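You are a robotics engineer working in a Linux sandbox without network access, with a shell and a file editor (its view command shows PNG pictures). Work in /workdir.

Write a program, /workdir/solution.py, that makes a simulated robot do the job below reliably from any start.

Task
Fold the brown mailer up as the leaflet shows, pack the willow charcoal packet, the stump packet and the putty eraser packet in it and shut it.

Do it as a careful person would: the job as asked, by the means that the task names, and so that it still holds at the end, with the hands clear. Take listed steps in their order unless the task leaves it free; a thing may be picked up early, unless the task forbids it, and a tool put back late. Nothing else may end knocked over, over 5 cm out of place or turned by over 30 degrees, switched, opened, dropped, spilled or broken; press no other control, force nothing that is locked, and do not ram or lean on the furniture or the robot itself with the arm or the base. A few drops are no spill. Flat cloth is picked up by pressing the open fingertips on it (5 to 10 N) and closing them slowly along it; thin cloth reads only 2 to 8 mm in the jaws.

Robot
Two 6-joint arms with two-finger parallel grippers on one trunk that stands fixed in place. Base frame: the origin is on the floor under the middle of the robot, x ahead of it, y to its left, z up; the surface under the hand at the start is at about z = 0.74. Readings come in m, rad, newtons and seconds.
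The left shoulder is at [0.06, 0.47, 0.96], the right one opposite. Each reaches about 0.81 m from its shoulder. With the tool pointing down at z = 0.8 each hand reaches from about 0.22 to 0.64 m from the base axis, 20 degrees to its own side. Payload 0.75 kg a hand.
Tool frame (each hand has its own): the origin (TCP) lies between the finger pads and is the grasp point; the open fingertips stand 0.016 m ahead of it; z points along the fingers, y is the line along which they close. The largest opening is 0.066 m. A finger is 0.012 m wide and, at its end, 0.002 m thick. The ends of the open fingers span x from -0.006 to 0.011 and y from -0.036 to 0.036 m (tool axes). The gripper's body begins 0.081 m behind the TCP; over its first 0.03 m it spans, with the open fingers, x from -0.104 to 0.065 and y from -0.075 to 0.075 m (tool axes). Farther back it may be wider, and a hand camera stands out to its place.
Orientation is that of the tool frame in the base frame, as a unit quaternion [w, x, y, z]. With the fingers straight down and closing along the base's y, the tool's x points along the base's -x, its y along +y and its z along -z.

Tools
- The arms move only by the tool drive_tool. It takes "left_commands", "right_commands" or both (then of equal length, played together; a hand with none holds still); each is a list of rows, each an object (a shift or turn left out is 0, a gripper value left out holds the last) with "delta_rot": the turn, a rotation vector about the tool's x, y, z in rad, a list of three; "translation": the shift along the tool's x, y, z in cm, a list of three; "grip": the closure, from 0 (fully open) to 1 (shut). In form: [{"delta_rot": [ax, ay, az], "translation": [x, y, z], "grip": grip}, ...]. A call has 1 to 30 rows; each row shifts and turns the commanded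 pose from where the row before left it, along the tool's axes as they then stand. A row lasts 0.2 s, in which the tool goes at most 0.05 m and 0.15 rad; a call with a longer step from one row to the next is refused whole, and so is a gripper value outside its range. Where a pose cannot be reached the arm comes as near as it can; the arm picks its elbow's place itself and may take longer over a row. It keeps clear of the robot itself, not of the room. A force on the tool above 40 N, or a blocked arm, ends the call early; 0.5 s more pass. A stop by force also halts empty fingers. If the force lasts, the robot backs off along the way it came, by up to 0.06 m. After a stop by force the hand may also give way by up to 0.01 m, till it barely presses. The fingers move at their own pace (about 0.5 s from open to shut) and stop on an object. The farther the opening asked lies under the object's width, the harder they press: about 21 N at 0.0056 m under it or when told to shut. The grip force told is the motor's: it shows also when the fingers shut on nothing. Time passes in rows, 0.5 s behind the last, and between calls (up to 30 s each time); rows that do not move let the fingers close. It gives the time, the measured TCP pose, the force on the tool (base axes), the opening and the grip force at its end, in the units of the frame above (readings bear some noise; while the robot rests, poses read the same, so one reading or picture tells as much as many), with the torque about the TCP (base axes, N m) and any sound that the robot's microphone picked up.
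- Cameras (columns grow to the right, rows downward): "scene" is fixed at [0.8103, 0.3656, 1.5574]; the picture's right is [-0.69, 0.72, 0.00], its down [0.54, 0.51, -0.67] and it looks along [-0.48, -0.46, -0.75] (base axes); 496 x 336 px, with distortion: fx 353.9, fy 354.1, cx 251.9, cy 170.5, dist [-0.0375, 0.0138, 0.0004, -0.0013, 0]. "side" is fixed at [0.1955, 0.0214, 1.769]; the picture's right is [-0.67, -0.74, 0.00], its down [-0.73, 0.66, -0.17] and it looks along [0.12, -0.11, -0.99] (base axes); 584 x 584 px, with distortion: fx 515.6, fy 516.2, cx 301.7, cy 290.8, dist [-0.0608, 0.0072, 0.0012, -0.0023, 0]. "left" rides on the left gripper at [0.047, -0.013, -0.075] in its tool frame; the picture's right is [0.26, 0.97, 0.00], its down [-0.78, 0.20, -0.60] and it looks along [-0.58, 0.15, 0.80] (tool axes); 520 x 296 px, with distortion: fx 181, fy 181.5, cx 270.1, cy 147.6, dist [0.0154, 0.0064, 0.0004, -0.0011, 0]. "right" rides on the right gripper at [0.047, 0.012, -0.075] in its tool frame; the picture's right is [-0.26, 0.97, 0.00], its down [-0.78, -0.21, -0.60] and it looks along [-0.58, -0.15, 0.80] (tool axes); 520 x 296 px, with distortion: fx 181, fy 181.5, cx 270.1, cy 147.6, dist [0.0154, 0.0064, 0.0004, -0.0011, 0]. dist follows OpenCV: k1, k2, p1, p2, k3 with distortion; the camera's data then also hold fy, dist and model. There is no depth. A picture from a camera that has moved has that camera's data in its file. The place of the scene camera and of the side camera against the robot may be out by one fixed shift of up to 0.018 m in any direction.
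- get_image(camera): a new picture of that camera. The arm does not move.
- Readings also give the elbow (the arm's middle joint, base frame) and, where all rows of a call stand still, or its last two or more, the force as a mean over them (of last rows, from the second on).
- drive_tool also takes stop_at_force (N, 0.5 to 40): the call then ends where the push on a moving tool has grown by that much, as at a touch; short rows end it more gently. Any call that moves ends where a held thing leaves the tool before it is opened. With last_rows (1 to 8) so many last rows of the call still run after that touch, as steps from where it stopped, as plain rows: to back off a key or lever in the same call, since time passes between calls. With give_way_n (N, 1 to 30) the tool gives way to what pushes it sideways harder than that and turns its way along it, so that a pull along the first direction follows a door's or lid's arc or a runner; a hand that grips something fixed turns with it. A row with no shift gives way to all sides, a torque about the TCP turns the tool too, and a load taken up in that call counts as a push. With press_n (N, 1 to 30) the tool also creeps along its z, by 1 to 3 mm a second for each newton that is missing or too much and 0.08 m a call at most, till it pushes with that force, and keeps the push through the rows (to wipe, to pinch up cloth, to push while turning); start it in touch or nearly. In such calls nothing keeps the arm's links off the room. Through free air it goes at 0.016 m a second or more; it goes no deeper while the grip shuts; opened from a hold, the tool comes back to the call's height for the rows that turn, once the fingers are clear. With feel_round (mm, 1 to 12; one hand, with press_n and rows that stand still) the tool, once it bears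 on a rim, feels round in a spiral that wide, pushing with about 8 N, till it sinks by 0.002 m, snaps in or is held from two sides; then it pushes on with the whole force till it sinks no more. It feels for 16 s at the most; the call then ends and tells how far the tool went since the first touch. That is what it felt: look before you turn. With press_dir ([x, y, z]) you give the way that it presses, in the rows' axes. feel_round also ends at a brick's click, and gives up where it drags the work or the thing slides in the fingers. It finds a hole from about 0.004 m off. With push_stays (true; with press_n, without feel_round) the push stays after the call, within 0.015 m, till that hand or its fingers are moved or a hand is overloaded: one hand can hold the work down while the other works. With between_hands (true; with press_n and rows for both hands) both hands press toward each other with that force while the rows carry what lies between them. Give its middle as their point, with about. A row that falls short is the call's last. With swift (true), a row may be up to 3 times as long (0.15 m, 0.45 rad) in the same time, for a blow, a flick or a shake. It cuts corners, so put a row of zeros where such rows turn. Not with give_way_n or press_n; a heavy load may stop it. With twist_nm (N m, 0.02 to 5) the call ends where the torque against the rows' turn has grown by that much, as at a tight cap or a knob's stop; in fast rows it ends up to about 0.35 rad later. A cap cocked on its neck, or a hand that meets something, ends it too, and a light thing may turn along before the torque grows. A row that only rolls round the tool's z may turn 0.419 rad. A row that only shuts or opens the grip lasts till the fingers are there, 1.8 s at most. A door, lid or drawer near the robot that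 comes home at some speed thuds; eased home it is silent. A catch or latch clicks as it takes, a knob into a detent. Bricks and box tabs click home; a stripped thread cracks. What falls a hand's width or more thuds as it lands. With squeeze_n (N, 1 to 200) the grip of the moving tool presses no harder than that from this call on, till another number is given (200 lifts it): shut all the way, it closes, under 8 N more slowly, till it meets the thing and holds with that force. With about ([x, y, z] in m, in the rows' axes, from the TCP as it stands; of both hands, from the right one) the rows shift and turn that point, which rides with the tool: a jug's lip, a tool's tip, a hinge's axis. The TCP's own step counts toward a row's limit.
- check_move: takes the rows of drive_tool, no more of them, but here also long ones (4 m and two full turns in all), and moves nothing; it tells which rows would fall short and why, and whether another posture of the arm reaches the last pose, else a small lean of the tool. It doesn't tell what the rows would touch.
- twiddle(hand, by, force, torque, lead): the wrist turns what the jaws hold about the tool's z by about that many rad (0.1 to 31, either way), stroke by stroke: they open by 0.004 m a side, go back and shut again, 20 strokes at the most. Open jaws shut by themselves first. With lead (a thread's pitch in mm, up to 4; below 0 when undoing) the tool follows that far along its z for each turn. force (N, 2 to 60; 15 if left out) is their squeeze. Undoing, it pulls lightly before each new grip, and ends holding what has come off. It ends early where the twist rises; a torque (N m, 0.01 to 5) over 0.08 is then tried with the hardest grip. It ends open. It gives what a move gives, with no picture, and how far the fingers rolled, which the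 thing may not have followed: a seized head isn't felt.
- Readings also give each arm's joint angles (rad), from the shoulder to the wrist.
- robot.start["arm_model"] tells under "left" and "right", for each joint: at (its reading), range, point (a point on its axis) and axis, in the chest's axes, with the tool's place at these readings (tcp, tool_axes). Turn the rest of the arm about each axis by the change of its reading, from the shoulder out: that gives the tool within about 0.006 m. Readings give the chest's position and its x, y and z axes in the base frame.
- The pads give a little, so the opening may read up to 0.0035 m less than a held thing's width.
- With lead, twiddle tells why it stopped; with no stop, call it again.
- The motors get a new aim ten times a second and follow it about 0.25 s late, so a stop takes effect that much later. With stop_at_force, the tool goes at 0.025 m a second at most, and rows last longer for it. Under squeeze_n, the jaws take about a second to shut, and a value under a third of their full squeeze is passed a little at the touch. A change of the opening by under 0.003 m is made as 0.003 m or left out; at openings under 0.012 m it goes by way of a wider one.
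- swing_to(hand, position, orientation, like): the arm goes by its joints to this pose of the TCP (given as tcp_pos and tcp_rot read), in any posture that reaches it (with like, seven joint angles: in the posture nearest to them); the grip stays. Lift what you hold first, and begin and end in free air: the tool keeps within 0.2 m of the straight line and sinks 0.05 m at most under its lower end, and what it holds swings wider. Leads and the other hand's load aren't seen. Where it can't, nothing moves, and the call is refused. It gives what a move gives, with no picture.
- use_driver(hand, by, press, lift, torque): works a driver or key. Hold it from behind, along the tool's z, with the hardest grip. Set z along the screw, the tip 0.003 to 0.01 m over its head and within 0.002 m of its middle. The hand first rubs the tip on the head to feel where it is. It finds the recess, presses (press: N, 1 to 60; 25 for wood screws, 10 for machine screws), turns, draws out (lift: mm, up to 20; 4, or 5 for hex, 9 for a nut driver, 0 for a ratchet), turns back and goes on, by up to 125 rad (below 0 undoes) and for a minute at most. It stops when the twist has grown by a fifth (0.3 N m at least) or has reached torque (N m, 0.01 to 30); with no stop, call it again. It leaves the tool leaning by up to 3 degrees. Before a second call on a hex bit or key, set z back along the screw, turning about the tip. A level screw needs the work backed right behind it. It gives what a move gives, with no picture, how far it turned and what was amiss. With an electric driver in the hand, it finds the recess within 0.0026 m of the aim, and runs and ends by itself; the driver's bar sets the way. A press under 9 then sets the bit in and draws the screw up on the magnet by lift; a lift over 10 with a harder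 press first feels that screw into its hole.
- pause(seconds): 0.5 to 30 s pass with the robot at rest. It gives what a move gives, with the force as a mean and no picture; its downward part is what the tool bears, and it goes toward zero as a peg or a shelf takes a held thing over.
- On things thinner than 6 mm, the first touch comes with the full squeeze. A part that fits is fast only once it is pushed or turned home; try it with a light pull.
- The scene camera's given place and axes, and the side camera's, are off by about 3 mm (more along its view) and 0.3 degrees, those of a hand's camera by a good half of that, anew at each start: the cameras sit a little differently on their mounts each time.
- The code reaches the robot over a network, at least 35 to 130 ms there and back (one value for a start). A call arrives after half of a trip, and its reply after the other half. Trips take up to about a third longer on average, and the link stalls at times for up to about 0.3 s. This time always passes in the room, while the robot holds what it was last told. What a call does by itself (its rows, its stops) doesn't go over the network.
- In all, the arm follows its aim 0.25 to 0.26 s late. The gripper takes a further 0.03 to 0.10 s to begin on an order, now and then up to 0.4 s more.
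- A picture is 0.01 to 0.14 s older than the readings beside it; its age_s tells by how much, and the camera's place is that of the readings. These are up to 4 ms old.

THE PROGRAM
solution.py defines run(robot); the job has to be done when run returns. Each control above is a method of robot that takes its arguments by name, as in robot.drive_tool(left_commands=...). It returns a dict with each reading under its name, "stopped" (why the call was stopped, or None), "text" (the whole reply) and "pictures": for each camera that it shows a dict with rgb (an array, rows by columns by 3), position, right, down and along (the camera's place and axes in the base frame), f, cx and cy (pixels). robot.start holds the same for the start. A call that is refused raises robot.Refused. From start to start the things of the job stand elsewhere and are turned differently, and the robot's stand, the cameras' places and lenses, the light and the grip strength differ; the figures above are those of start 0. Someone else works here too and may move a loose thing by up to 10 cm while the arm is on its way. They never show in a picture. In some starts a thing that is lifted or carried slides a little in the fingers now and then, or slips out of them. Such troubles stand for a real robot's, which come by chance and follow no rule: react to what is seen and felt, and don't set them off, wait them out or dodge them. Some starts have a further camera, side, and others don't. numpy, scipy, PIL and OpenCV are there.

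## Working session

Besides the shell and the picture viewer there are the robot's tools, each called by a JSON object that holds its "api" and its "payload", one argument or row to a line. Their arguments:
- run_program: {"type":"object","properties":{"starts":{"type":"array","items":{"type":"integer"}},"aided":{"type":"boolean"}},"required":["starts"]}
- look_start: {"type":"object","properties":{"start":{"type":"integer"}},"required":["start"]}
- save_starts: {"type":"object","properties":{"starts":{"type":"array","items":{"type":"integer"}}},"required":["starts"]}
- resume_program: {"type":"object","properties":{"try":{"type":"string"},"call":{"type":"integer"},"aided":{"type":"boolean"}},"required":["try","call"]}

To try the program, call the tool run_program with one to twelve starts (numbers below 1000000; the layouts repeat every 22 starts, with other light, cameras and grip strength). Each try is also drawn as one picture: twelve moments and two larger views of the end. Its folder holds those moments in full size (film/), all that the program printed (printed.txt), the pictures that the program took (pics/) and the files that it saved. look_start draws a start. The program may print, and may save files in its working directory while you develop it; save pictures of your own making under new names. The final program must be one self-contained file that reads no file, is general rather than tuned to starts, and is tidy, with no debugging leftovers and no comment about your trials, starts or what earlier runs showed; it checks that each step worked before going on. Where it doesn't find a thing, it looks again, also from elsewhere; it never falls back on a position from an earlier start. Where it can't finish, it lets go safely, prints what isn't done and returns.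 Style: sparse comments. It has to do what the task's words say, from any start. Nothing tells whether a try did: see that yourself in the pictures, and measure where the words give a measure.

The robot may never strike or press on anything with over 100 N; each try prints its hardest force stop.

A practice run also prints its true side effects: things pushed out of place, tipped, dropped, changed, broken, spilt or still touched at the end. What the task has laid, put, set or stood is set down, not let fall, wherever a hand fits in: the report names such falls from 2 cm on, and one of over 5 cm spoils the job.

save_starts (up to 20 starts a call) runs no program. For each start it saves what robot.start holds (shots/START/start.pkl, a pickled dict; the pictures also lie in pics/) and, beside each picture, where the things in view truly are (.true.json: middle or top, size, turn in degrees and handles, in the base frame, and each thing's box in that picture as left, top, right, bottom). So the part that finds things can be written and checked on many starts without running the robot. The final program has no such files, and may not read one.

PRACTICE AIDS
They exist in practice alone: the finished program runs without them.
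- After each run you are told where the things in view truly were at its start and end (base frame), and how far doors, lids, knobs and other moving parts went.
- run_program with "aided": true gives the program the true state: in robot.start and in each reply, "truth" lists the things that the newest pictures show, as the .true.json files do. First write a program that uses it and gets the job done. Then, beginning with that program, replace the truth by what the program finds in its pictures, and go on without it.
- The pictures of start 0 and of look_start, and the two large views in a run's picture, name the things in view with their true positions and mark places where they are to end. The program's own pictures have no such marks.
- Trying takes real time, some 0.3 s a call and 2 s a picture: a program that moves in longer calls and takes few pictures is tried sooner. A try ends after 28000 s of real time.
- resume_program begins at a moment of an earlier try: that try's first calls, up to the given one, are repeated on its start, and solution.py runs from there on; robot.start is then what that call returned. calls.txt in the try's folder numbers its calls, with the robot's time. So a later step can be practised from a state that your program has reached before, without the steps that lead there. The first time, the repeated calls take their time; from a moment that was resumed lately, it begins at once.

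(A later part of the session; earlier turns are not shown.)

```bash
cd /workdir && cat dev/harness.py; echo; tail -45 runs/100_start117/log.txt | cut -c1-260; echo; sed -n '600,625p' runs/100_start117/calls.txt | cut -c1-200
```

```text
"dev job: logging, checkpoints, truth beside the estimate"
import sys,os,pickle,inspect,time; sys.path[:0]=['/workdir/src','/workdir/dev']
from job import *
import job
np.set_printoptions(precision=1,suppress=True,linewidth=220)
_log=[None]
def P(*a):
    if _log[0] is None: _log[0]=open('log.txt','w')
    print(*a,file=_log[0],flush=True)
def short(n): return n.replace('brown mailer ','').replace('lid wing','wing').replace('tuck flap','tuck').replace('wall top','top').replace(' wall','')
PIVOT={'front':(-51.5,0),'back':(51.5,0),'lid':(114.5,0),'tuck':(214.3,0)}
for n,s in (('left',1),('right',-1)):
    PIVOT.update({n+' front ear':(-83.7,s*85),n+' back ear':(83.7,s*85),n+' wing':(162.85,s*77.1),n+' outer':(0,s*88.3),n+' top':(0,s*151.25),n+' inner':(0,s*158.1)})
class Spy:
    "counts and logs the calls"
    def __init__(s,robot,n=0,check=True): s.r=robot; s.n=n; s.start=robot.start; s.Refused=robot.Refused; s.check=check; s.t=0; s.truth={}; s.last=None; s.pic=None
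    def __getattr__(s,name):
        if name.startswith('__'): raise AttributeError(name)
        def f(**k):
            if name=='drive_tool' and s.check:
                c=s.r.check_move(**{a:b for a,b in k.items() if a.endswith('commands')}); s.n+=1
                if c['text']!='every row is in reach': P('  CHECK',s.n,c['text'][:300])
            o=getattr(s.r,name)(**k); s.n+=1
            if name!='get_image':
                s.t=o.get('t',s.t); s.last=o
                t=[l for l in o['text'].split('\n') if l and not l.startswith(('left','right','chest','t:','stops so'))]
                if t or o['stopped']: P('  call',s.n,str(t or o['stopped'])[:250])
            else:
                if 'heard' in o.get('text',''): P('  pic call',s.n,o['text'][-80:])
                s.truth={short(t['name']):t for t in o.get('truth',[])}; s.pic=o['pictures'][k['camera']]
            return o
        return f
def truth_box(S,old):
    m=S.get('brown mailer'); ang={k:t['now'] for k,t in S.items() if k in PANELS and 'now' in t}
    A=dict(old.angles) if old else dict.fromkeys(PANELS,0.0); A.update(ang); M=Mailer(0,0,0,A)
    a=[];x=[]
    if m: a.append([0,0]); x.append(m['centre'][:2])
    for k in ang:
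        p=PANELS[k][0]; ok=True
        while p!='base': ok&=p in ang; p=PANELS[p][0]
        if ok: a.append(M.on(k,*PIVOT[k])[:2]); x.append(S[k]['pivot'][:2])
    if len(a)<3: return Mailer(*old.place,A)
    a=np.array(a)@[1,1j]; x=1000*np.array(x)@[1,1j]; yaw=np.angle(((x-x.mean())*(a-a.mean()).conj()).sum()); c=x.mean()-np.exp(1j*yaw)*a.mean()
    return Mailer(c.real,c.imag,np.degrees(yaw),A)
def ab(k): return k.replace('left ','L').replace('right ','R').replace('front ear','fe').replace('back ear','be')
def show(b,S=None): return '(%.0f %.0f %.1f) '%tuple(b.place)+' '.join('%s=%.0f%s'%(ab(k),a,'?' if S and k not in S else '') for k,a in b.angles.items() if abs(a)>1.7)
_last={}
def brief(b,S):
    "only the creases that changed since they were last shown"
    o=[k for k in b.angles if k in S and abs(b.angles[k]-_last.get(k,0))>2.5]; _last.update({k:b.angles[k] for k in o})
    return '(%.0f %.0f %.1f) '%tuple(b.place)+' '.join('%s=%.0f'%(ab(k),b.angles[k]) for k in o) if S else ''
class Dev(Job):
    notes=True; gauge=np.zeros(3); extra=('scene',)
    @property
    def spy(s): return s.left.robot
    def G(s,place):
        "true place -> own frame"
        return np.r_[(rz(np.radians(s.gauge[2]))@[*place[:2],0])[:2]+s.gauge[:2],place[2]+s.gauge[2]]
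    def true(s,cams,S=None):
        S=dict(S or {})
        for c in cams: s.spy.get_image(camera=c); S.update(s.spy.truth)
        return S
    def tbox(s,S):
        b=truth_box(S,s.box)
        return b if (b.place==s.box.place).all() else b.moved(s.G(b.place))
    @property
    def aided(s): return 'truth' in s.spy.start
    def snap(s,arm):
        v=super().snap(arm); v.picture=s.spy.pic; v.truth=s.spy.truth; v.n=s.spy.n; s.views=getattr(s,'views',[])[-3:]+[v]
        pickle.dump(dict(arm=arm.name,pic=s.spy.pic,arms=[{k:x for k,x in a.__dict__.items() if k not in('robot','other')} for a in (s.left,s.right)],truth=v.truth,box=s.box,gauge=s.gauge),open('v%04d.pkl'%v.n,'wb'))
        return v
    def report(s,tag,*a):
        if tag=='survey': s.survey=getattr(s,'survey','')+' %.2f'%a[0]; return
        if tag=='located' and a[0]==1: return
        P(tag,*['%.2f'%x if isinstance(x,float) else x for x in a])
    def calibrate(s):
        s.survey=''
        try: super().calibrate()
        finally: P('CAL',s.survey,'box',s.box.place,*[f'{a.name} {np.degrees(a.offsets)} {a.shift}' for a in (s.left,s.right)])
        S=s.true(('scene',),s.spy.truth) if s.aided else {}
        if 'brown mailer' in S:
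            t=truth_box(S,None); a=s.box.yaw-t.yaw; s.gauge=np.r_[s.box.place[:2]-(rz(np.radians(a))@[t.x,t.y,0])[:2],a]; P('true',t.place)
    def free_hands(s):
        import traceback; e=sys.exc_info()[1]
        P('TROUBLE #%d'%s.spy.n,s.doing,'|',repr(e),[f'{t.name}:{t.lineno}' for t in traceback.extract_tb(e.__traceback__)][1:])
        if 'injected' not in str(e):
            from PIL import Image
            S={}
            for c in ('scene','left','right'): Image.fromarray(np.asarray(s.spy.get_image(camera=c)['pictures'][c]['rgb'])).save('my_%d_%s.png'%(s.spy.n,c)); S.update(s.spy.truth)
            b=s.tbox(S); P('   state',show(b,S),*[f'| {a.name[0]} {b.local(a.now()[0])} w {a.width:.1f}' for a in (s.left,s.right)])
        super().free_hands()
    def look(s,arm,*loose):
        before=s.box; t0=time.process_time(); n0=s.spy.n
        try: super().look(arm,*loose)
        finally:
            est=s.box; v=s.views[-1]; o=''; b=est; S={}
            if s.aided:
                S=s.true(s.extra,v.truth); b=s.tbox(S); m=S.get('brown mailer',{})
                o='| z %.0f tilt %s err %s '%(1000*m.get('centre',[0,0,0.7414])[2]-741.4,m.get('tilt'),est.place-b.place)+' '.join('%s%+.0f'%(ab(k),est.angles[k]-b.angles[k]) for k in b.angles if k in S and abs(est.angles[k]-b.angles[k])>3)
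            pickle.dump(dict(views=[w.n for w in s.views if w.n>n0],before=before,fixed=s.fixed,loose=loose,truth=b,seen=list(S),est=est),open('l%04d.pkl'%v.n,'wb'))
            P('look',arm.name[0],'#%d t%.0f'%(v.n,s.spy.t),'(%.0f %.0f %.1f)'%tuple(est.place),*['%s=%.0f'%(ab(k),est.angles[k]) for k in loose],'ag %.2f'%getattr(est,'agreement',0),o)
    def spot(s,view,name,near=None):
        f=super().spot(view,name,near); t=view.truth.get(name+' packet')
        if f and t: e=f[0]-s.G([*(1000*np.array(t['centre'][:2])),t['yaw']]); P('     err',np.r_[e[:2],wrap(e[2],180),f[1]+748-1000*t['centre'][2]],'local',s.box.local(np.r_[f[0][:2],TABLE]))
        return f
    def note(s,tag):
        if not s.notes: return
        S=s.true(('scene',)) if s.aided else {}; b=s.tbox(S)
        P('   ',tag,'#%d'%s.spy.n,brief(b,S),*[f'| {a.name[0]} at {b.local(a.now()[0])} err {(a.now()[0]-a.aim()[0])@b.axes} w {a.width:.1f}' for a in (s.left,s.right) if length(b.local(a.now()[0]))<250])
        s.fault(tag)
    def tips(s,tag,arm=None):
        if not s.notes: return
        a=arm or s.left; S=s.true((a.name,)) if s.aided else {}; b=s.tbox(S); p,R=a.now(); T=[b.local(p+k*R[:,1]*a.width/2) for k in (1,-1)]
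        o=''
        if len(a.load):
            t=S.get(s.doing[12:]); T=[b.local(p)]
            if t: o='packet %s tilt %s'%(b.local(np.r_[s.G([*(1000*np.array(t['centre'][:2])),0])[:2],1000*t['centre'][2]])-T[0],t.get('tilt'))
        P('   ',tag,'#%d'%s.spy.n,brief(b,S),'tips',*T,'w %.1f'%a.width,'err',(p-a.aim()[0])@b.axes,'F',s.spy.last[a.name+'_contact_force'],o)
        s.fault(tag,a)
    def tab(s,tag,a):
        if not s.notes: return
        h=a.name; S=s.true((h,)) if s.aided else {}; b=s.tbox(S); A=[b.angles[f'{h} {k}'] for k in ('outer','top','inner')]
        P('   ',tag,'#%d'%s.spy.n,np.array(A),'tab',b.local(b.on(h+' inner',0,a.side*222.1))[1:].round(2).tolist(),'w %.1f'%a.width,'at',b.local(a.now()[0]),'f/b %.0f %.0f'%(b.angles['front'],b.angles['back']),'tilt',S.get('brown mailer',{}).get('tilt'),[k for k in ('outer','top','inner') if f'{h} {k}' not in S] or '')
        s.fault(tag)
    def tuck(s,tag):
        S=s.true(('scene','left','right')); b=s.tbox(S); m=S.get('brown mailer',{}); o=''
        for a in (s.left,s.right):
            p,R=a.now(); F,t=b.frame('lid'); o+=f' | {a.name[0]} '+' '.join(str((p+k*R[:,1]*a.width/2-t)@F) for k in ((1,-1) if a.width>15 else (0,)))+' w %.1f'%a.width
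        P('   tuck',tag,'(%.0f %.0f %.1f)'%tuple(b.place),*['%s=%.0f'%(k,b.angles[k]) if k in S else k+'?' for k in ('back','lid','tuck')],'z %.0f'%(1000*m.get('centre',[0,0,0])[2]-741.4),'tilt',m.get('tilt'),o)
        s.fault(tag)
    faults=()
    def fault(s,tag,arm=None):
        for f in s.faults:
            if f[0] in s.doing and f[1]==tag:
                s.faults=[g for g in s.faults if g is not f]; P('FAULT',f)
                if f[2:]: s.spy.drive_tool(right_commands=[{'grip':0.1}]); s.spy.drive_tool(right_commands=[{'grip':1}]); s.right.wait(0.5)
                raise Trouble('injected')
    def save(s,name):
        r=s.spy; s.left.robot=s.right.robot=None; s.views=[]; s.seen=None; pickle.dump((s.__dict__,r.n),open(name+'.pkl','wb')); s.left.robot=s.right.robot=r; P('SAVED',name,'call',r.n)
def begin(robot,resume=None,cls=Dev,check=True):
    if type(robot).__name__=='Fake': return robot.dry(resume)
    if resume:
        d,n=pickle.load(open('/workdir/runs/'+resume+'.pkl','rb')); J=cls.__new__(cls); J.__dict__.update(d); J.left.robot=J.right.robot=Spy(robot,n,check); J.left.pressing=J.right.pressing=False
        return J
    return cls(Spy(robot,0,check))

def parts(J,names='begin walls left_side right_side packets lid'):
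    try:
        for n in names.split(): getattr(J,n)(); J.save(n)
        P('FINISHED t%.0f'%J.spy.t)
    except Exception as e:
        if type(J).__name__=='DryJob': raise
        J.free_hands()
    for a in (J.left,J.right):
        with suppress(Trouble): J.park(a)
def guarded(f):
    import traceback
    def run(robot):
        try: f(robot)
        except Exception as e:
            if type(robot).__name__=='Fake': raise
            P('ENDED',type(e).__name__,e,[f'{t.name}:{t.lineno}' for t in traceback.extract_tb(e.__traceback__)][2:])
    return run

spot putty eraser 0.77 [397.3 110.5  -2.2] 2.80 0.94 [389.1 102.3  90.2] 18.80 0.81 [382.   91.3  88.4] 34.80
     err [ 10.6  14.8   2.  -16.2] local [ 5.4 16.   0. ]
SAVED packets call 482
station [376. 112.   0.] 10.89
look r #487 t924 (372 114 -0.1) ag 0.77 | z -0 tilt 0 err [ 1.7  0.1 -0.3] 
look r #493 t929 (371 115 0.2) lid=-41 ag 0.81 | z -0 tilt 0 err [ 1.5 -0.1 -0. ] 
look l #502 t948 (369 115 0.0) lid=-43 ag 0.73 | z -0 tilt 0 err [-0.8  0.3 -0.2] 
   tuck over (369 114 0.7) back=90 lid=-41 tuck=136 z -0 tilt 0  | l [186.2  39.7  25.7] w 1.8 | r [173.2 -50.2   0.8] w 1.8
look l #518 t978 (368 115 0.2) tuck=69 lid=-42 ag 0.78 | z -0 tilt 0 err [-1.8  0.1 -0.2] 
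look l #523 t983 (369 112 0.1) ag 0.79 | z 1 tilt 1 err [ 0.1 -1.2  0.4] 
   tuck over (371 112 0.2) back? lid=-1 tuck=67 z 2 tilt 1  | l [165.2  90.5  31.7] w 1.8 | r [174.9 -50.2   2.1] w 1.8
    wing #540 (372 111 -0.3) lid=-2 tuck=67 Lwing=153 | l at [ 58.5  40.5 120.9] err [ 1.1 -0.7 -1. ] w 60.0 | r at [ 50.4 -50.3 128. ] err [ 2.1 -4.   4. ] w 1.8
look l #544 t1034 (375 110 -0.4) Lwing=94 lid=1 ag 0.68 | z 4 tilt 4 err [ 2.9 -2.3 -0.5] lid+4 tuck-3 Lwing+3
look l #548 t1037 (375 109 -0.5) lid=2 tuck=63 ag 0.76 | z 4 tilt 4 err [ 3.1 -3.1 -0.6] lid+5 tuck-3 Lwing+4
look r #559 t1058 (370 116 -0.8) ag 0.61 | z 3 tilt 3 err [5.8 0.9 1. ] lid+6 tuck-6 Lwing+4
   tuck over (368 115 -0.5) back=91 lid=-5 tuck=64 z 4 tilt 4  | l [232.2  33.9  36.2] w 1.8 | r [162.2 -90.9  31.5] w 1.8
    wing #576 (364 117 0.5) lid=-11 Lwing=91 Rwing=157 | l at [ 31.1  34.3 187.3] err [3.7 2.1 5.3] w 1.8 | r at [ 67.9 -41.  120.7] err [ 1.8  1.2 -1.2] w 59.8
look r #580 t1108 (373 125 0.1) Rwing=90 lid=-6 ag 0.60 | z 6 tilt 6 err [7.7 8.5 1.6] lid+5 Rwing-4
   tuck tipped (363 114 -0.2) back=91 lid=31 tuck=68 z -0 tilt 0  | l [225.2  35.   30.9] w 1.8 | r [ 322.6 -102.6    3.3] [ 292.1 -136.3  -44.3] w 65.8
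look l #592 t1128 (360 112 -0.6) lid=6 tuck=63 ag 0.72 | z -0 tilt 0 err [-0.9 -1.1  0.3] tuck-4
   tuck caged (363 113 -1.1) back=90 lid=10 tuck=128 z -0 tilt 0  | l [172.7  23.6  -5.7] [190.4  23.4  31.4] w 41.2 | r [ 309.3 -101.8   82.3] [ 299.2 -134.6   26.2] w 65.8
look r #603 t1138 (365 113 -1.4) lid=10 tuck=125 ag 0.78 | z -0 tilt 0 err [ 2.   0.6 -0.2] Lwing+3
   tuck tuck in (363 114 -1.0) back=91 lid=51 tuck=133 z -0 tilt 0  | l [166.6  24.5  -0.7] [181.9  24.4  35.3] w 39.1 | r [328.7 -87.1 -60.5] [ 283.5 -119.6  -95.6] w 65.8
FAULT ('lid panel', 'tuck in')
TROUBLE #608 folding the lid panel | Trouble('injected') ['close:445', 'shut_lid:403', 'tuck:130', 'fault:137']
  call 612 ['stopped in row 2 (left hand): the force on the tool passed its limit at 40 N (the readings are from after the stop) (hand on the other arm); the commanded pose is now the measured one']
look l #603 t1147 (365 113 -1.4) lid=10 ag 0.00 | z -0 tilt 0 err [ 31.1 -22.7  -3.8] lid-8 tuck+27 Lwing+3
TROUBLE #613 folding the lid panel | Trouble('the left arm was held up (stopped in row 2 (left hand): the force on the tool passed its limit at 40 N (the readings are from after the stop) (hand on the other arm); the commanded pose is now the measured one)') [
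   state (333 138 6.4) front=90 back=91 lid=17 tuck=76 Lfe=90 Lbe=89? Lwing=91 Louter=90 Ltop=94 Linner=85 Rfe=89? Rbe=89? Rwing=94 Router=90? Rtop=94 Rinner=85? | l [ -4.4  26.5 137.7] w 65.5 | r [ -38.5 -120.2  256.5] w 65.8
  call 619 ['stopped in row 2 (left hand): the force on the tool passed its limit at 40 N (the readings are from after the stop) (hand on the other arm); the commanded pose is now the measured one']
look l #603 t1151 (365 113 -1.4) lid=10 ag 0.00 | z -0 tilt 0 err [ 33.3 -25.7  -8.4] tuck+27 Lwing+3
TROUBLE #620 folding the lid panel | Trouble('the left arm was held up (stopped in row 2 (left hand): the force on the tool passed its limit at 40 N (the readings are from after the stop) (hand on the other arm); the commanded pose is now the measured one)') [
   state (332 139 7.0) front=90 back=91 lid=11 tuck=76 Lfe=90 Lbe=90 Lwing=91 Louter=90 Ltop=94 Linner=85 Rfe=89? Rbe=89? Rwing=94 Router=90? Rtop=94? Rinner=85? | l [-24.5  48.6 172.7] w 65.5 | r [ -46.6 -113.1  271.3] w 65.8
located 2 0.36 0.24
located 3 0.58 0.22
look l #634 t1168 (332 140 7.0) lid=13 ag 0.58 | z -0 tilt 0 err [-0.1  1.1 -0. ] tuck+26 Lwing+3
located 2 0.70 0.20 0.81
look l #641 t1177 (332 139 7.2) lid=13 tuck=75 ag 0.70 | z -0 tilt 0 err [-0.3 -0.7  0.2] 
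   tuck caged (335 139 6.4) back=90 lid=20 tuck=126 z -0 tilt 0  | l [170.5  22.2  -1.7] [192.6  21.9  29.2] w 38.0 | r [364.8 -93.2  43.2] [ 344.3 -132.    -5.8] w 65.8
look r #652 t1189 (338 139 6.3) lid=21 tuck=123 ag 0.73 | z -0 tilt 0 err [1.  0.5 0. ] 
   tuck tuck in (341 140 6.0) back=91 lid=57 tuck=128 z -0 tilt 0  | l [170.3  23.2  -0.8] [189.   22.9  33.3] w 38.9 | r [329.4 -88.9 -75.2] [ 280.2 -121.2 -104.6] w 65.8
   tuck pressed (334 141 6.8) back=91 lid=92 tuck=88 z -0 tilt 0  | l [168.4  22.   -0.1] [222.8  21.9 -12.3] w 55.7 | r [ 243.3  -89.4 -184. ] [ 186.5 -122.5 -180.4] w 65.8
look l #665 t1203 (333 141 7.2) lid=95 ag 0.80 | z -0 tilt 0 err [-1.1  0.2  0.5] lid+4
SAVED lid call 666
FINISHED t1203

600 1136.4 s get_image
601 1137.2 s drive_tool
602 1138.2 s pause
603 1138.3 s get_image
604 1139.4 s get_image
605 1141.9 s drive_tool
606 1142.0 s get_image
607 1142.0 s get_image
608 1142.1 s get_image
609 1143.5 s drive_tool
610 1144.7 s drive_tool
611 1146.0 s drive_tool
612 1147.0 s drive_tool
613 1147.0 s get_image
614 1147.1 s get_image
615 1147.3 s get_image
616 1147.4 s get_image
617 1148.7 s drive_tool
618 1149.8 s drive_tool
619 1150.8 s drive_tool
620 1150.8 s get_image
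621 1150.9 s get_image
622 1151.1 s get_image
623 1151.3 s get_image
624 1152.5 s drive_tool
625 1153.7 s drive_tool
```

```bash
cd /workdir && python3 dev/ends.py 100 v/ends.png; cat dev/ends.py; cat src/plan.py
```

```text
"last wrist picture of each try of a run, side by side: python3 dev/ends.py RUN OUT"
import sys,glob,re
from PIL import Image,ImageDraw
ds=sorted(glob.glob(f'/workdir/runs/{sys.argv[1]}_start*'),key=lambda d:int(d.split('start')[-1]))
W,H=400,230; im=Image.new('RGB',(W*4,H*((len(ds)+3)//4)))
for i,d in enumerate(ds):
    f=sorted(glob.glob(d+'/pics/*_left.png')+glob.glob(d+'/pics/*_right.png'),key=lambda f:int(re.findall(r'(\d+)_',f.split('/')[-1])[0]))[-1]
    a=Image.open(f).convert('RGB').crop((130,0,400,155)).resize((W,H),Image.LANCZOS); ImageDraw.Draw(a).text((4,4),d.split('start')[-1],fill=(255,0,0))
    im.paste(a,(W*(i%4),H*(i//4)))
im.save(sys.argv[2])
from steps import *


def outside(gaps):
    return length(np.maximum(gaps, 0)) + np.minimum(gaps.max(-1), 0)


def placed(points, places):
    """Points about the origin, turned and shifted to each of the places."""
    return points @ rz(-np.radians(places[:, 2])) + (places * [1, 1, 0])[:, None]


def thinned(points, cell=12):
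    return points[np.unique(np.round(points / cell), axis=0, return_index=True)[1]]


class Room:
    """What the hands and the card have to keep off: the robot's platform, the leaflet, the board with its packets."""

    def __init__(self):
        self.near, self.far, self.board = 190.0, 648.0, None

    def measure(self, blank):
        x = blank.edges()[:, 0]
        self.near, self.far = x.min(), max(self.far, x.min() + 450, x.max() + 25)

    def gap(self, points):
        x, z = points[..., 0], points[..., 2]
        gap = np.minimum(outside(np.stack([x - 185, z - 833], -1)), self.far + 0.68 * np.maximum(z - TABLE - 28, 0) - x)
        if self.board is None:
            return gap
        local = abs((points - [*self.board[:2], TABLE]) @ rz(np.radians(self.board[2])))
        return np.min([gap, outside(local - [70, 130, 18]), outside(local - [58, 105, 34])], 0)


class Ghost:
    """Stands in for an arm while steps are rehearsed, and notes its poses."""

    def __init__(self, arm, box):
        self.arm, self.name, self.side, self.width, self.softness = arm, arm.name, arm.side, 50.0, arm.softness
        self.opening, self.holds, self.raised, self.load = arm.opening, arm.holds, arm.raised, arm.load
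        self.poses, self.openings, self.legs = [], [], []
        if arm.holds:
            p, R = arm.aim()
            self.move((box.local(p) + UP * TABLE, box.axes.T @ R))

    def play(self, poses, opening=None, **_):
        self.openings += list(np.broadcast_to(self.opening if opening is None else opening, len(poses)))
        self.poses += poses
        self.opening = self.openings[-1]

    def move(self, *way, opening=None, **_):
        self.play(list(way), opening)

    def jaws(self, opening, **_):
        self.opening = opening

    def aim(self):
        return self.poses[-1]

    def solve(self, *_):
        return None, 0

    def rest(self, *_):
        pass

    now, anchor, settle, wait = aim, rest, rest, rest

    def slack(self, places):
        p, R = map(np.array, zip(*self.poses))
        q, slack = self.arm.solve(placed(p, places), rz(np.radians(places[:, 2]))[:, None] @ R)
        jumps = abs(np.diff(q, axis=1, prepend=q[:, :1])).max(2)
        jumps[:, self.legs] = 0
        return np.where(jumps.max(1) > 2.5, -50, slack.min(1))

    def can_carry(self, places):
        """Whether the arm can take what it holds through these places."""
        p, R = self.poses[0]
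        q, slack = self.arm.solve(placed(p[None], places)[:, 0], rz(np.radians(places[:, 2])) @ R)
        return slack.min() >= min(slack[0], 0) and abs(np.diff(q, axis=0)).max() < 1

    def sweep(self):
        return np.vstack([self.arm.hand(w) @ R.T + p for (p, R), w in zip(self.poses, self.openings)])


class Rehearsal(Steps):
    """Goes through steps with the mailer at the origin and without moving, to tell where there is room for them."""

    def __init__(self, job, script):
        self.left, self.right = Ghost(job.left, job.box), Ghost(job.right, job.box)
        self.left.other, self.right.other = self.right, self.left
        self.room, self.box, self.fixed = job.room, job.box.moved((0, 0, 0)), job.fixed
        self.edges = thinned(self.box.edges())
        self.card = self.edges[(self.edges[:, 2] < TABLE + 50) | (self.edges[:, 0] > 150)]
        self.rests = np.array([(-51, -88, 0), (-51, 88, 0) if self.box.angles["front"] > 60 else (-96, 133, 0)])
        for step, *arguments in script:
            step(self, *[getattr(self, a.name) if isinstance(a, Arm) else a for a in arguments])

    def travel(self, arm, pose, opening=None):
        arm.legs.append(len(arm.poses))
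        arm.move(pose, opening=opening)

    def clasp(self, arm, panel):
        arm.holds, arm.raised = panel, 0

    def margins(self, places, card=np.zeros((0, 3))):
        ghosts = [ghost for ghost in (self.left, self.right) if ghost.poses]
        margins = np.min([ghost.slack(places) for ghost in ghosts], 0)
        hands = thinned(np.vstack([ghost.sweep() for ghost in ghosts]))
        points = np.vstack([hands[(hands[:, 2] < 870) | (hands[:, 0] > 180)], card])
        for i in np.nonzero(margins > -5)[0]:
            margins[i] = min(margins[i], self.room.gap(placed(points, places[i:i + 1])).min())
        return margins

    def best_place(self, start, home, avoid=None):
        """A place near home that has room for the steps, keeps the card off the points to avoid and can be reached from start."""
        places = np.vstack([start, grid(np.arange(320, 461, 14.0), np.arange(40, 311, 18), np.arange(-35, 22, 7))])
        margins = np.minimum(self.margins(places, self.card), placed(self.rests, places)[..., 0].min(1) - self.room.near + 20)
        if avoid is not None:
            gaps = cKDTree(avoid).query(placed(self.edges, places), distance_upper_bound=45)[0]
            margins = np.minimum(margins, gaps.min(1) - 20)
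        worth = np.minimum(margins, 15) - length((places - home) * [1, 1, 4]) / 16
        worth[0] += 3
        holder = self.left if self.left.arm.holds else self.right
        for i in np.argsort(-worth):
            way = np.linspace(start, places[i], 9)
            gaps = self.room.gap(placed(self.card, way)).min(1)
            if gaps.min() >= min(gaps[0], gaps[-1], 12) - 2 and holder.can_carry(way):
                return places[i], margins[i]
```

View /workdir/v/ends.png

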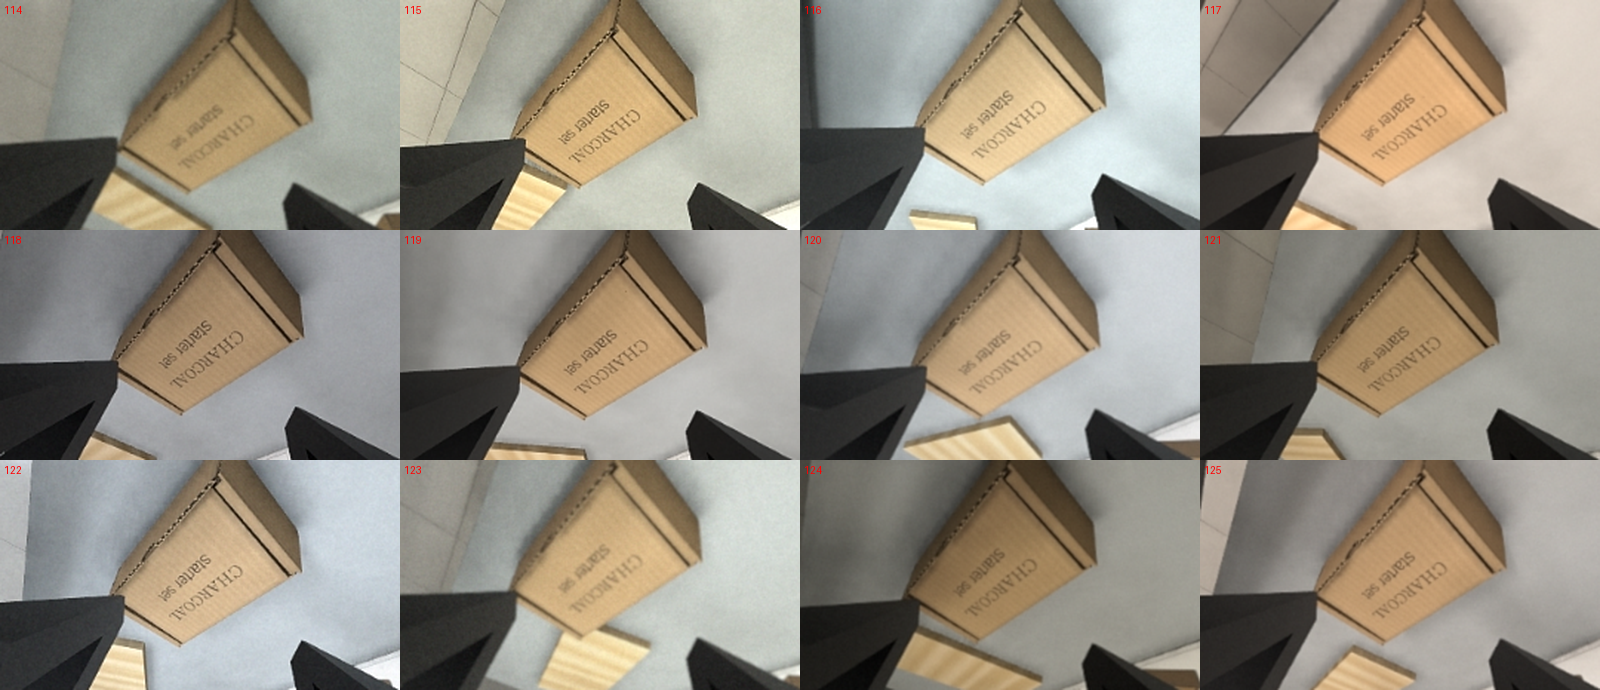

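```bash
cd /workdir && grep -l "other arm" runs/*/log.txt | tr '\n' ' '; echo; grep -B14 -A14 "call 261" runs/100_start124/log.txt | cut -c1-240; echo ------; grep -B12 -A32 "call 424" runs/100_start122/log.txt | cut -c1-240
```

```text
runs/014_start6/log.txt runs/100_start117/log.txt runs/100_start119/log.txt 
    ear #211 (380 165 -7.0) front=87 Lfe=91 Lbe=154 | l at [37.6 54.7 21.5] err [ 1.7  0.  -1.6] w 0.0 | r at [ 69.3 -69.3  42.3] err [3.7 0.1 3. ] w 1.8
look l #217 t468 (381 165 -6.9) Lbe=90 ag 0.80 | z 1 tilt 0 err [ 0.6 -0.3  0. ] Rfe+3
station [380.7 165.   -6.9] 18.27
    before #223 (380 163 -7.3)  tips [-27.3 240.8   5.9] [-26.9 208.3  35.5] w 43.9 err [-1.3  0.2 -1. ] F [3.2, 2.0, 4.8] 
    side up #227 (379 164 -6.8) Lbe=92 Louter=90 Ltop=8 Linner=7 | l at [-23.5  61.9 124.2] err [ 0.1  1.3 -1.2] w 44.0 | r at [ 69.5 -69.3  42.2] err [ 3.4 -0.1  0.9] w 1.8
look l #234 t497 (380 164 -7.1) Louter=41 Linner=6 ag 0.82 | z 1 tilt 0 err [ 0.1 -2.5 -0.2] Linner+4
station [362. 166.   7.] 13.93
look l #240 t504 (363 165 7.0) ag 0.82 | z 1 tilt 0 err [ 1.3 -2.   0. ] 
    down #247 [90.2 98.9 46.8] tab [45.44, 10.27] w 48.1 at [-8.6 68.   9.6] f/b 87 89 tilt 0 
    down #249 [90.  98.6 46.4] tab [44.82, 10.9] w 48.1 at [-8.5 67.4  7.9] f/b 87 89 tilt 0 
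    shut #253 [ 89.9  71.  109.1] tab [81.94, 2.59] w 8.4 at [-6.9 84.9  9.5] f/b 87 89 tilt 0 
  call 255 ['heard: click']
    tilted #256 [ 90.4  79.6 100.7] tab [81.9, 1.54] w 12.1 at [-6.8 86.3  8.8] f/b 87 89 tilt 0 
    open #258 [89.6 79.7 99.5] tab [80.67, 1.63] w 24.1 at [-5.1 86.7  8.5] f/b 88 89 tilt 0 
  call 261 ['stopped in row 7 (left hand): the force on the tool passed its limit at 40 N (the readings are from after the stop); the commanded pose is now the measured one']
TROUBLE #261 rolling in the left wall | Trouble('the left arm was held up (stopped in row 7 (left hand): the force on the tool passed its limit at 40 N (the readings are from after the stop); the commanded pose is now the measured one)') ['
   state (368 165 6.5) front=90? back=89 Lfe=91 Lbe=91 Louter=90 Ltop=94 Linner=85 Rfe=-6? | l [-3.9 84.1 68.5] w 4.5 | r [ 50.6 -69.3  46.4] w 1.8
look l #275 t556 (370 164 6.6) ag 0.85 | z -0 tilt 0 err [ 1.5 -1.4  0.1] 
SAVED left_side call 276
board [ 488.6 -140.3   98.7] 0.90
station [334. 184.   7.] 10.90
look r #288 t580 (336 187 6.6) ag 0.63 | z -0 tilt 0 err [ 1.3  0.9 -0.6] 
    ear #295 (336 186 7.3) front=90 back=89 Lbe=89 Ltop=94 Linner=85 Rbe=163 | l at [-51.5  33.5  47.4] err [ 0.  -2.2  1.5] w 2.3 | r at [ 33.1 -51.2  13.6] err [ 2.   2.3 -2.3] w 0.0
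look r #301 t642 (337 187 6.8) Rbe=94 ag 0.70 | z 1 tilt 0 err [ 1.1  0.9 -0.6] Rbe-4
station [376. 166.   0.] 23.14
look r #307 t648 (376 166 0.7) ag 0.68 | z 1 tilt 0 err [ 1.4  0.4 -0. ] 
    ear #314 (377 165 -0.3) Rfe=155 Rbe=98 | l at [-50.7  33.3  47.1] err [ 3.3 -1.4  1.2] w 2.3 | r at [-29.5 -56.   20. ] err [ 1.6 -2.1  4.1] w 0.0
look r #319 t700 (380 166 -0.8) Rbe=94 Rfe=88 ag 0.81 | z 1 tilt 0 err [ 2.5  0.7 -0.8] Rfe-5 Rbe-4
station [334. 148.   0.] 14.30
------
look r #410 t816 (377 93 -8.1) ag 0.78 | z -0 tilt 0 err [ 0.3  0.4 -0.3] 
spot stump 0.90 [383.2 100.4  82.8] 2.80 0.99 [375.7  93.3  81.9] 18.80
     err [ 1.4  1.2 -0.2 -0.2] local [-1.1  0.4  0. ]
board [ 373.6 -260.1   24.6] 0.95
spot putty eraser 0.82 [ 411.1 -336.4   25.1] 18
     err [-3.3 -0.6 -0.1  0. ] local [  94.3 -420.1    0. ]
grasp 1 22 15
station [376.7  92.8  -8.1] 23.21
spot putty eraser 0.97 [ 409.8 -336.4   25.1] 18
     err [-4.7 -0.6 -0.1  0. ] local [  93.  -420.3    0. ]
spot putty eraser 0.97 [ 409.7 -336.5   25.1] 18
     err [-4.7 -0.7 -0.1  0. ] local [  93.  -420.4    0. ]
  call 424 ['stopped in row 6 (right hand): the held thing left the tool; the commanded pose is now the measured one']
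TROUBLE #424 packing the putty eraser packet | Trouble('the right arm was held up (stopped in row 6 (right hand): the held thing left the tool; the commanded pose is now the measured one)') ['<lambda>:406', 'transfer:394', 'move:251', 'play
   state (376 92 -8.0) front=91 back=89 lid=-40? Lfe=90 Lbe=89 Louter=90 Ltop=95 Linner=85 Rfe=90 Rbe=89? Router=90? Rtop=94 Rinner=85 | l [-50.5  33.7  47.4] w 2.2 | r [  93.  -418.7  102.7] w 22.6
    carried #430 (376 92 -8.0)  tips [  88.6 -423.1  106. ] w 0.0 err [-3.9 -3.1 -9. ] F [13.3, 5.8, -4.5] packet [ 10.2   6.7 -80. ] tilt 0
  call 433 ['stopped in row 2 (right hand): the force on the tool passed its limit at 44 N (the readings are from after the stop); the commanded pose is now the measured one']
look r #444 t855 (377 93 -8.3) ag 0.76 | z -0 tilt 0 err [ 0.3  0.4 -0.2] 
spot putty eraser
spot putty eraser
board [ 373.6 -260.4   24.4] 0.95
spot putty eraser 0.82 [ 413.1 -333.4   28.6] 18
     err [-3.3 -0.6 -0.6  0. ] local [  97.7 -416.4    0. ]
grasp 1 22 15
station [376.9  92.8  -8.3] 22.88
look r #459 t873 (380 92 -7.8) ag 0.79 | z -0 tilt 0 err [ 0.2  0.2 -0.2] 
spot putty eraser 0.97 [ 411.9 -333.7   29.1] 18
     err [-4.5 -0.9 -0.   0. ] local [  90.2 -417.7    0. ]
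spot putty eraser 0.97 [ 411.7 -333.7   28.9] 18
     err [-4.7 -0.8 -0.2  0. ] local [  90.  -417.7    0. ]
    carried #472 (379 92 -7.7)  tips [ -16.3 -168.   115.3] w 39.1 err [-0.9  1.5  0.3] F [9.0, 10.6, -5.3] packet [ 2.9  0.7 -0.3] tilt 2
    down #477 (379 92 -7.6)  tips [-4.5  3.4 44.7] w 39.1 err [-1.6  0.9  2.9] F [-8.2, -10.5, 3.3] packet [ 0.9  0.3 -0.7] tilt 1
look r #483 t909 (380 92 -7.7) ag 0.78 | z -0 tilt 0 err [ 0.7  0.2 -0.2] 
spot putty eraser 0.78 [396.  118.1 171.3] 2.80 0.77 [387.3 109.1 162.7] 18.80 0.82 [378.5  99.1  81.8] 34.80
     err [ 1.2  3.1 -0.4 -0.2] local [-2.5  6.9  0. ]
SAVED packets call 484
station [380.1  92.   -7.7] 11.93
look r #489 t914 (379 93 -7.4) lid=-39 ag 0.80 | z -0 tilt 0 err [-0.1 -0.6 -0.2] 
look l #497 t932 (381 95 -7.4) lid=-40 ag 0.79 | z 1 tilt 0 err [ 1.2  0.6 -0. ] 
   tuck over (380 96 -7.1) back=90 lid=-39 tuck=136 z -0 tilt 0  | l [188.2  37.9  26.5] w 1.9 | r [171.5 -49.6   2.4] w 1.9
look l #513 t963 (381 96 -7.1) tuck=70 lid=-41 ag 0.77 | z 1 tilt 0 err [ 0.6  0.7 -0.1] tuck+3
look l #518 t968 (381 92 -7.0) ag 0.83 | z 1 tilt 0 err [ 0.9 -1.   0.2] 
   tuck over (378 93 -6.7) back? lid=-1 tuck=67 z 1 tilt 0  | l [164.3  90.3  30.9] w 1.9 | r [174.  -50.    3.6] w 1.9
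    wing #535 (384 90 -7.7) lid=-1 tuck=67 Lwing=155 | l at [ 61.4  43.8 120.2] err [ 3.7  1.9 -1.7] w 59.8 | r at [ 47.2 -49.7 125.9] err [ 2.5 -2.1  5. ] w 1.9
look l #539 t1018 (385 90 -7.6) Lwing=93 lid=2 ag 0.80 | z 3 tilt 2 err [ 2.2 -1.4 -0.3] tuck-3
```

```bash
cd /workdir && grep -A40 "^FAULT ('rolling" runs/100_start114/log.txt | cut -c1-250 | head -70
```

```text
FAULT ('rolling in the left', 'down')
TROUBLE #245 rolling in the left wall | Trouble('injected') ['action:325', 'at_side:294', 'roll_side:265', 'tab:124', 'fault:137']
located 2 0.84 0.35 4.29 3.72 0.18 0.48
located 3 0.82 0.45 3.48 3.33 0.20 0.47
look l #260 t534 (374 151 5.7) Louter=49 Linner=18 Ltop=57 back=70 front=88 ag 0.82 | z -0 tilt 0 err [ 1.4 -1.   0.1] Linner-4
look l #271 t553 (372 149 6.0) front=86 ag 0.90 | z -0 tilt 0 err [ 1.3 -2.   0.1] Linner-4
station [376. 148.   0.] 14.56
look l #282 t574 (380 164 4.0) ag 0.80 | z 1 tilt 0 err [ 1.  -0.3 -0.3] Lfe-4 Linner-4
TROUBLE #285 rolling in the left wall | Trouble('the right arm cannot reach [457.  86. 786.]') ['action:323', 'grip:201', 'hold:159', 'move:251', 'play:238', 'joints:183']
   state (379 164 4.3) front=86? back=67 Lfe=93 Lbe=89? Louter=42? Ltop=54 Linner=22 Rfe=-9 | l [-50.8  99.7 201.5] w 66.0 | r [  79.4 -147.    68.3] w 44.4
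located 2 0.84 0.52 3.76 3.95 0.18 0.44
located 3 0.85 0.63 3.69 3.91 0.20 0.43
look l #300 t598 (380 163 4.3) Louter=39 Linner=20 Ltop=60 back=66 front=88 ag 0.85 | z 1 tilt 0 err [ 1.  -0.5  0. ] 
look l #311 t618 (381 164 4.5) front=86 ag 0.85 | z -0 tilt 0 err [ 1.5 -1.3 -0.1] Ltop+6
station [362. 148.   0.] 16.45
look l #322 t639 (371 155 1.9) ag 0.78 | z -0 tilt 0 err [ 0.8 -0.9 -0.1] Ltop+11
station [371.3 155.3   1.9] 16.74
look l #332 t652 (374 154 2.1) ag 0.83 | z 1 tilt 0 err [ 0.8 -2.3  0. ] Linner-4
    astride #337 [90.2 82.8 30. ] tab [22.37, 40.18] w 66.0 at [ 0.5 80.  57.1] f/b 85 89 tilt 0 
    up #339 [88.3 95.8 37.8] tab [35.7, 21.09] w 48.0 at [ 1.5 67.5 35.6] f/b 85 89 tilt 0 
    down #341 [88.7 96.9 49.1] tab [45.93, 11.43] w 48.0 at [-0.7 66.9 10.4] f/b 86 89 tilt 0 
    down #342 [88.7 96.9 49.1] tab [45.93, 11.43] w 48.0 at [-0.7 66.9 10.4] f/b 86 89 tilt 0 
    shut #346 [ 90.   70.8 109.3] tab [81.94, 2.6] w 8.4 at [-1.6 83.6 12.2] f/b 86 89 tilt 0 
  call 348 ['heard: click']
    tilted #349 [ 90.4  79.5 100.8] tab [81.9, 1.55] w 11.1 at [-0.8 84.8 13.4] f/b 86 89 tilt 1 
    open #351 [89.6 79.5 99.7] tab [80.67, 1.66] w 24.0 at [-1.4 84.4 12.7] f/b 88 89 tilt 1 
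  call 354 ['stopped in row 8 (left hand): the force on the tool passed its limit at 40 N (the readings are from after the stop); the commanded pose is now the measured one']
TROUBLE #354 rolling in the left wall | Trouble('the left arm was held up (stopped in row 8 (left hand): the force on the tool passed its limit at 40 N (the readings are from after the stop); the commanded pose is now the measured one)') ['action:325
   state (379 154 1.4) front=90? back=89 Lfe=91 Lbe=91 Louter=90 Ltop=94 Linner=85 Rfe=-8? | l [-2.7 82.3 69.5] w 4.8 | r [ 51.9 -70.3  46.8] w 1.8
look l #368 t698 (380 152 1.6) ag 0.85 | z -0 tilt 0 err [ 1.2 -2.1  0.2] 
SAVED left_side call 369
board [ 433.3 -189.9   77.4] 0.96
station [379.9 152.3   1.6] 11.81
look r #380 t718 (386 156 2.3) ag 0.72 | z 1 tilt 0 err [ 1.1  0.4 -0.2] 
    ear #388 (387 155 2.9) front=91 back=89 Lfe=90 Ltop=94 Linner=85 Rbe=158 | l at [-50.5  32.2  47.9] err [ 5.6 -3.6  2.1] w 2.4 | r at [ 30.7 -51.5  15.3] err [ 0.5  1.8 -0.6] w 0.0
look r #394 t780 (389 155 2.4) Rbe=92 ag 0.71 | z -0 tilt 0 err [ 1.6 -0.3 -0.5] 
station [388.6 154.7   2.4] 20.27
    ear #401 (388 157 2.3) Rfe=154 Rbe=95 | l at [-49.7  31.6  47.9] err [ 8.  -1.8  2. ] w 2.4 | r at [-27.5 -54.6  23.6] err [3.1 1.5 7.7] w 0.0
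look r #406 t832 (390 156 1.9) Rbe=93 Rfe=89 ag 0.73 | z -0 tilt 0 err [ 1.9 -0.2 -0.5] Rfe-3
station [334. 148.  -7.] 11.36
look r #412 t839 (326 150 -6.8) ag 0.71 | z 1 tilt 0 err [ 1.5 -0.2 -0.2] 
```

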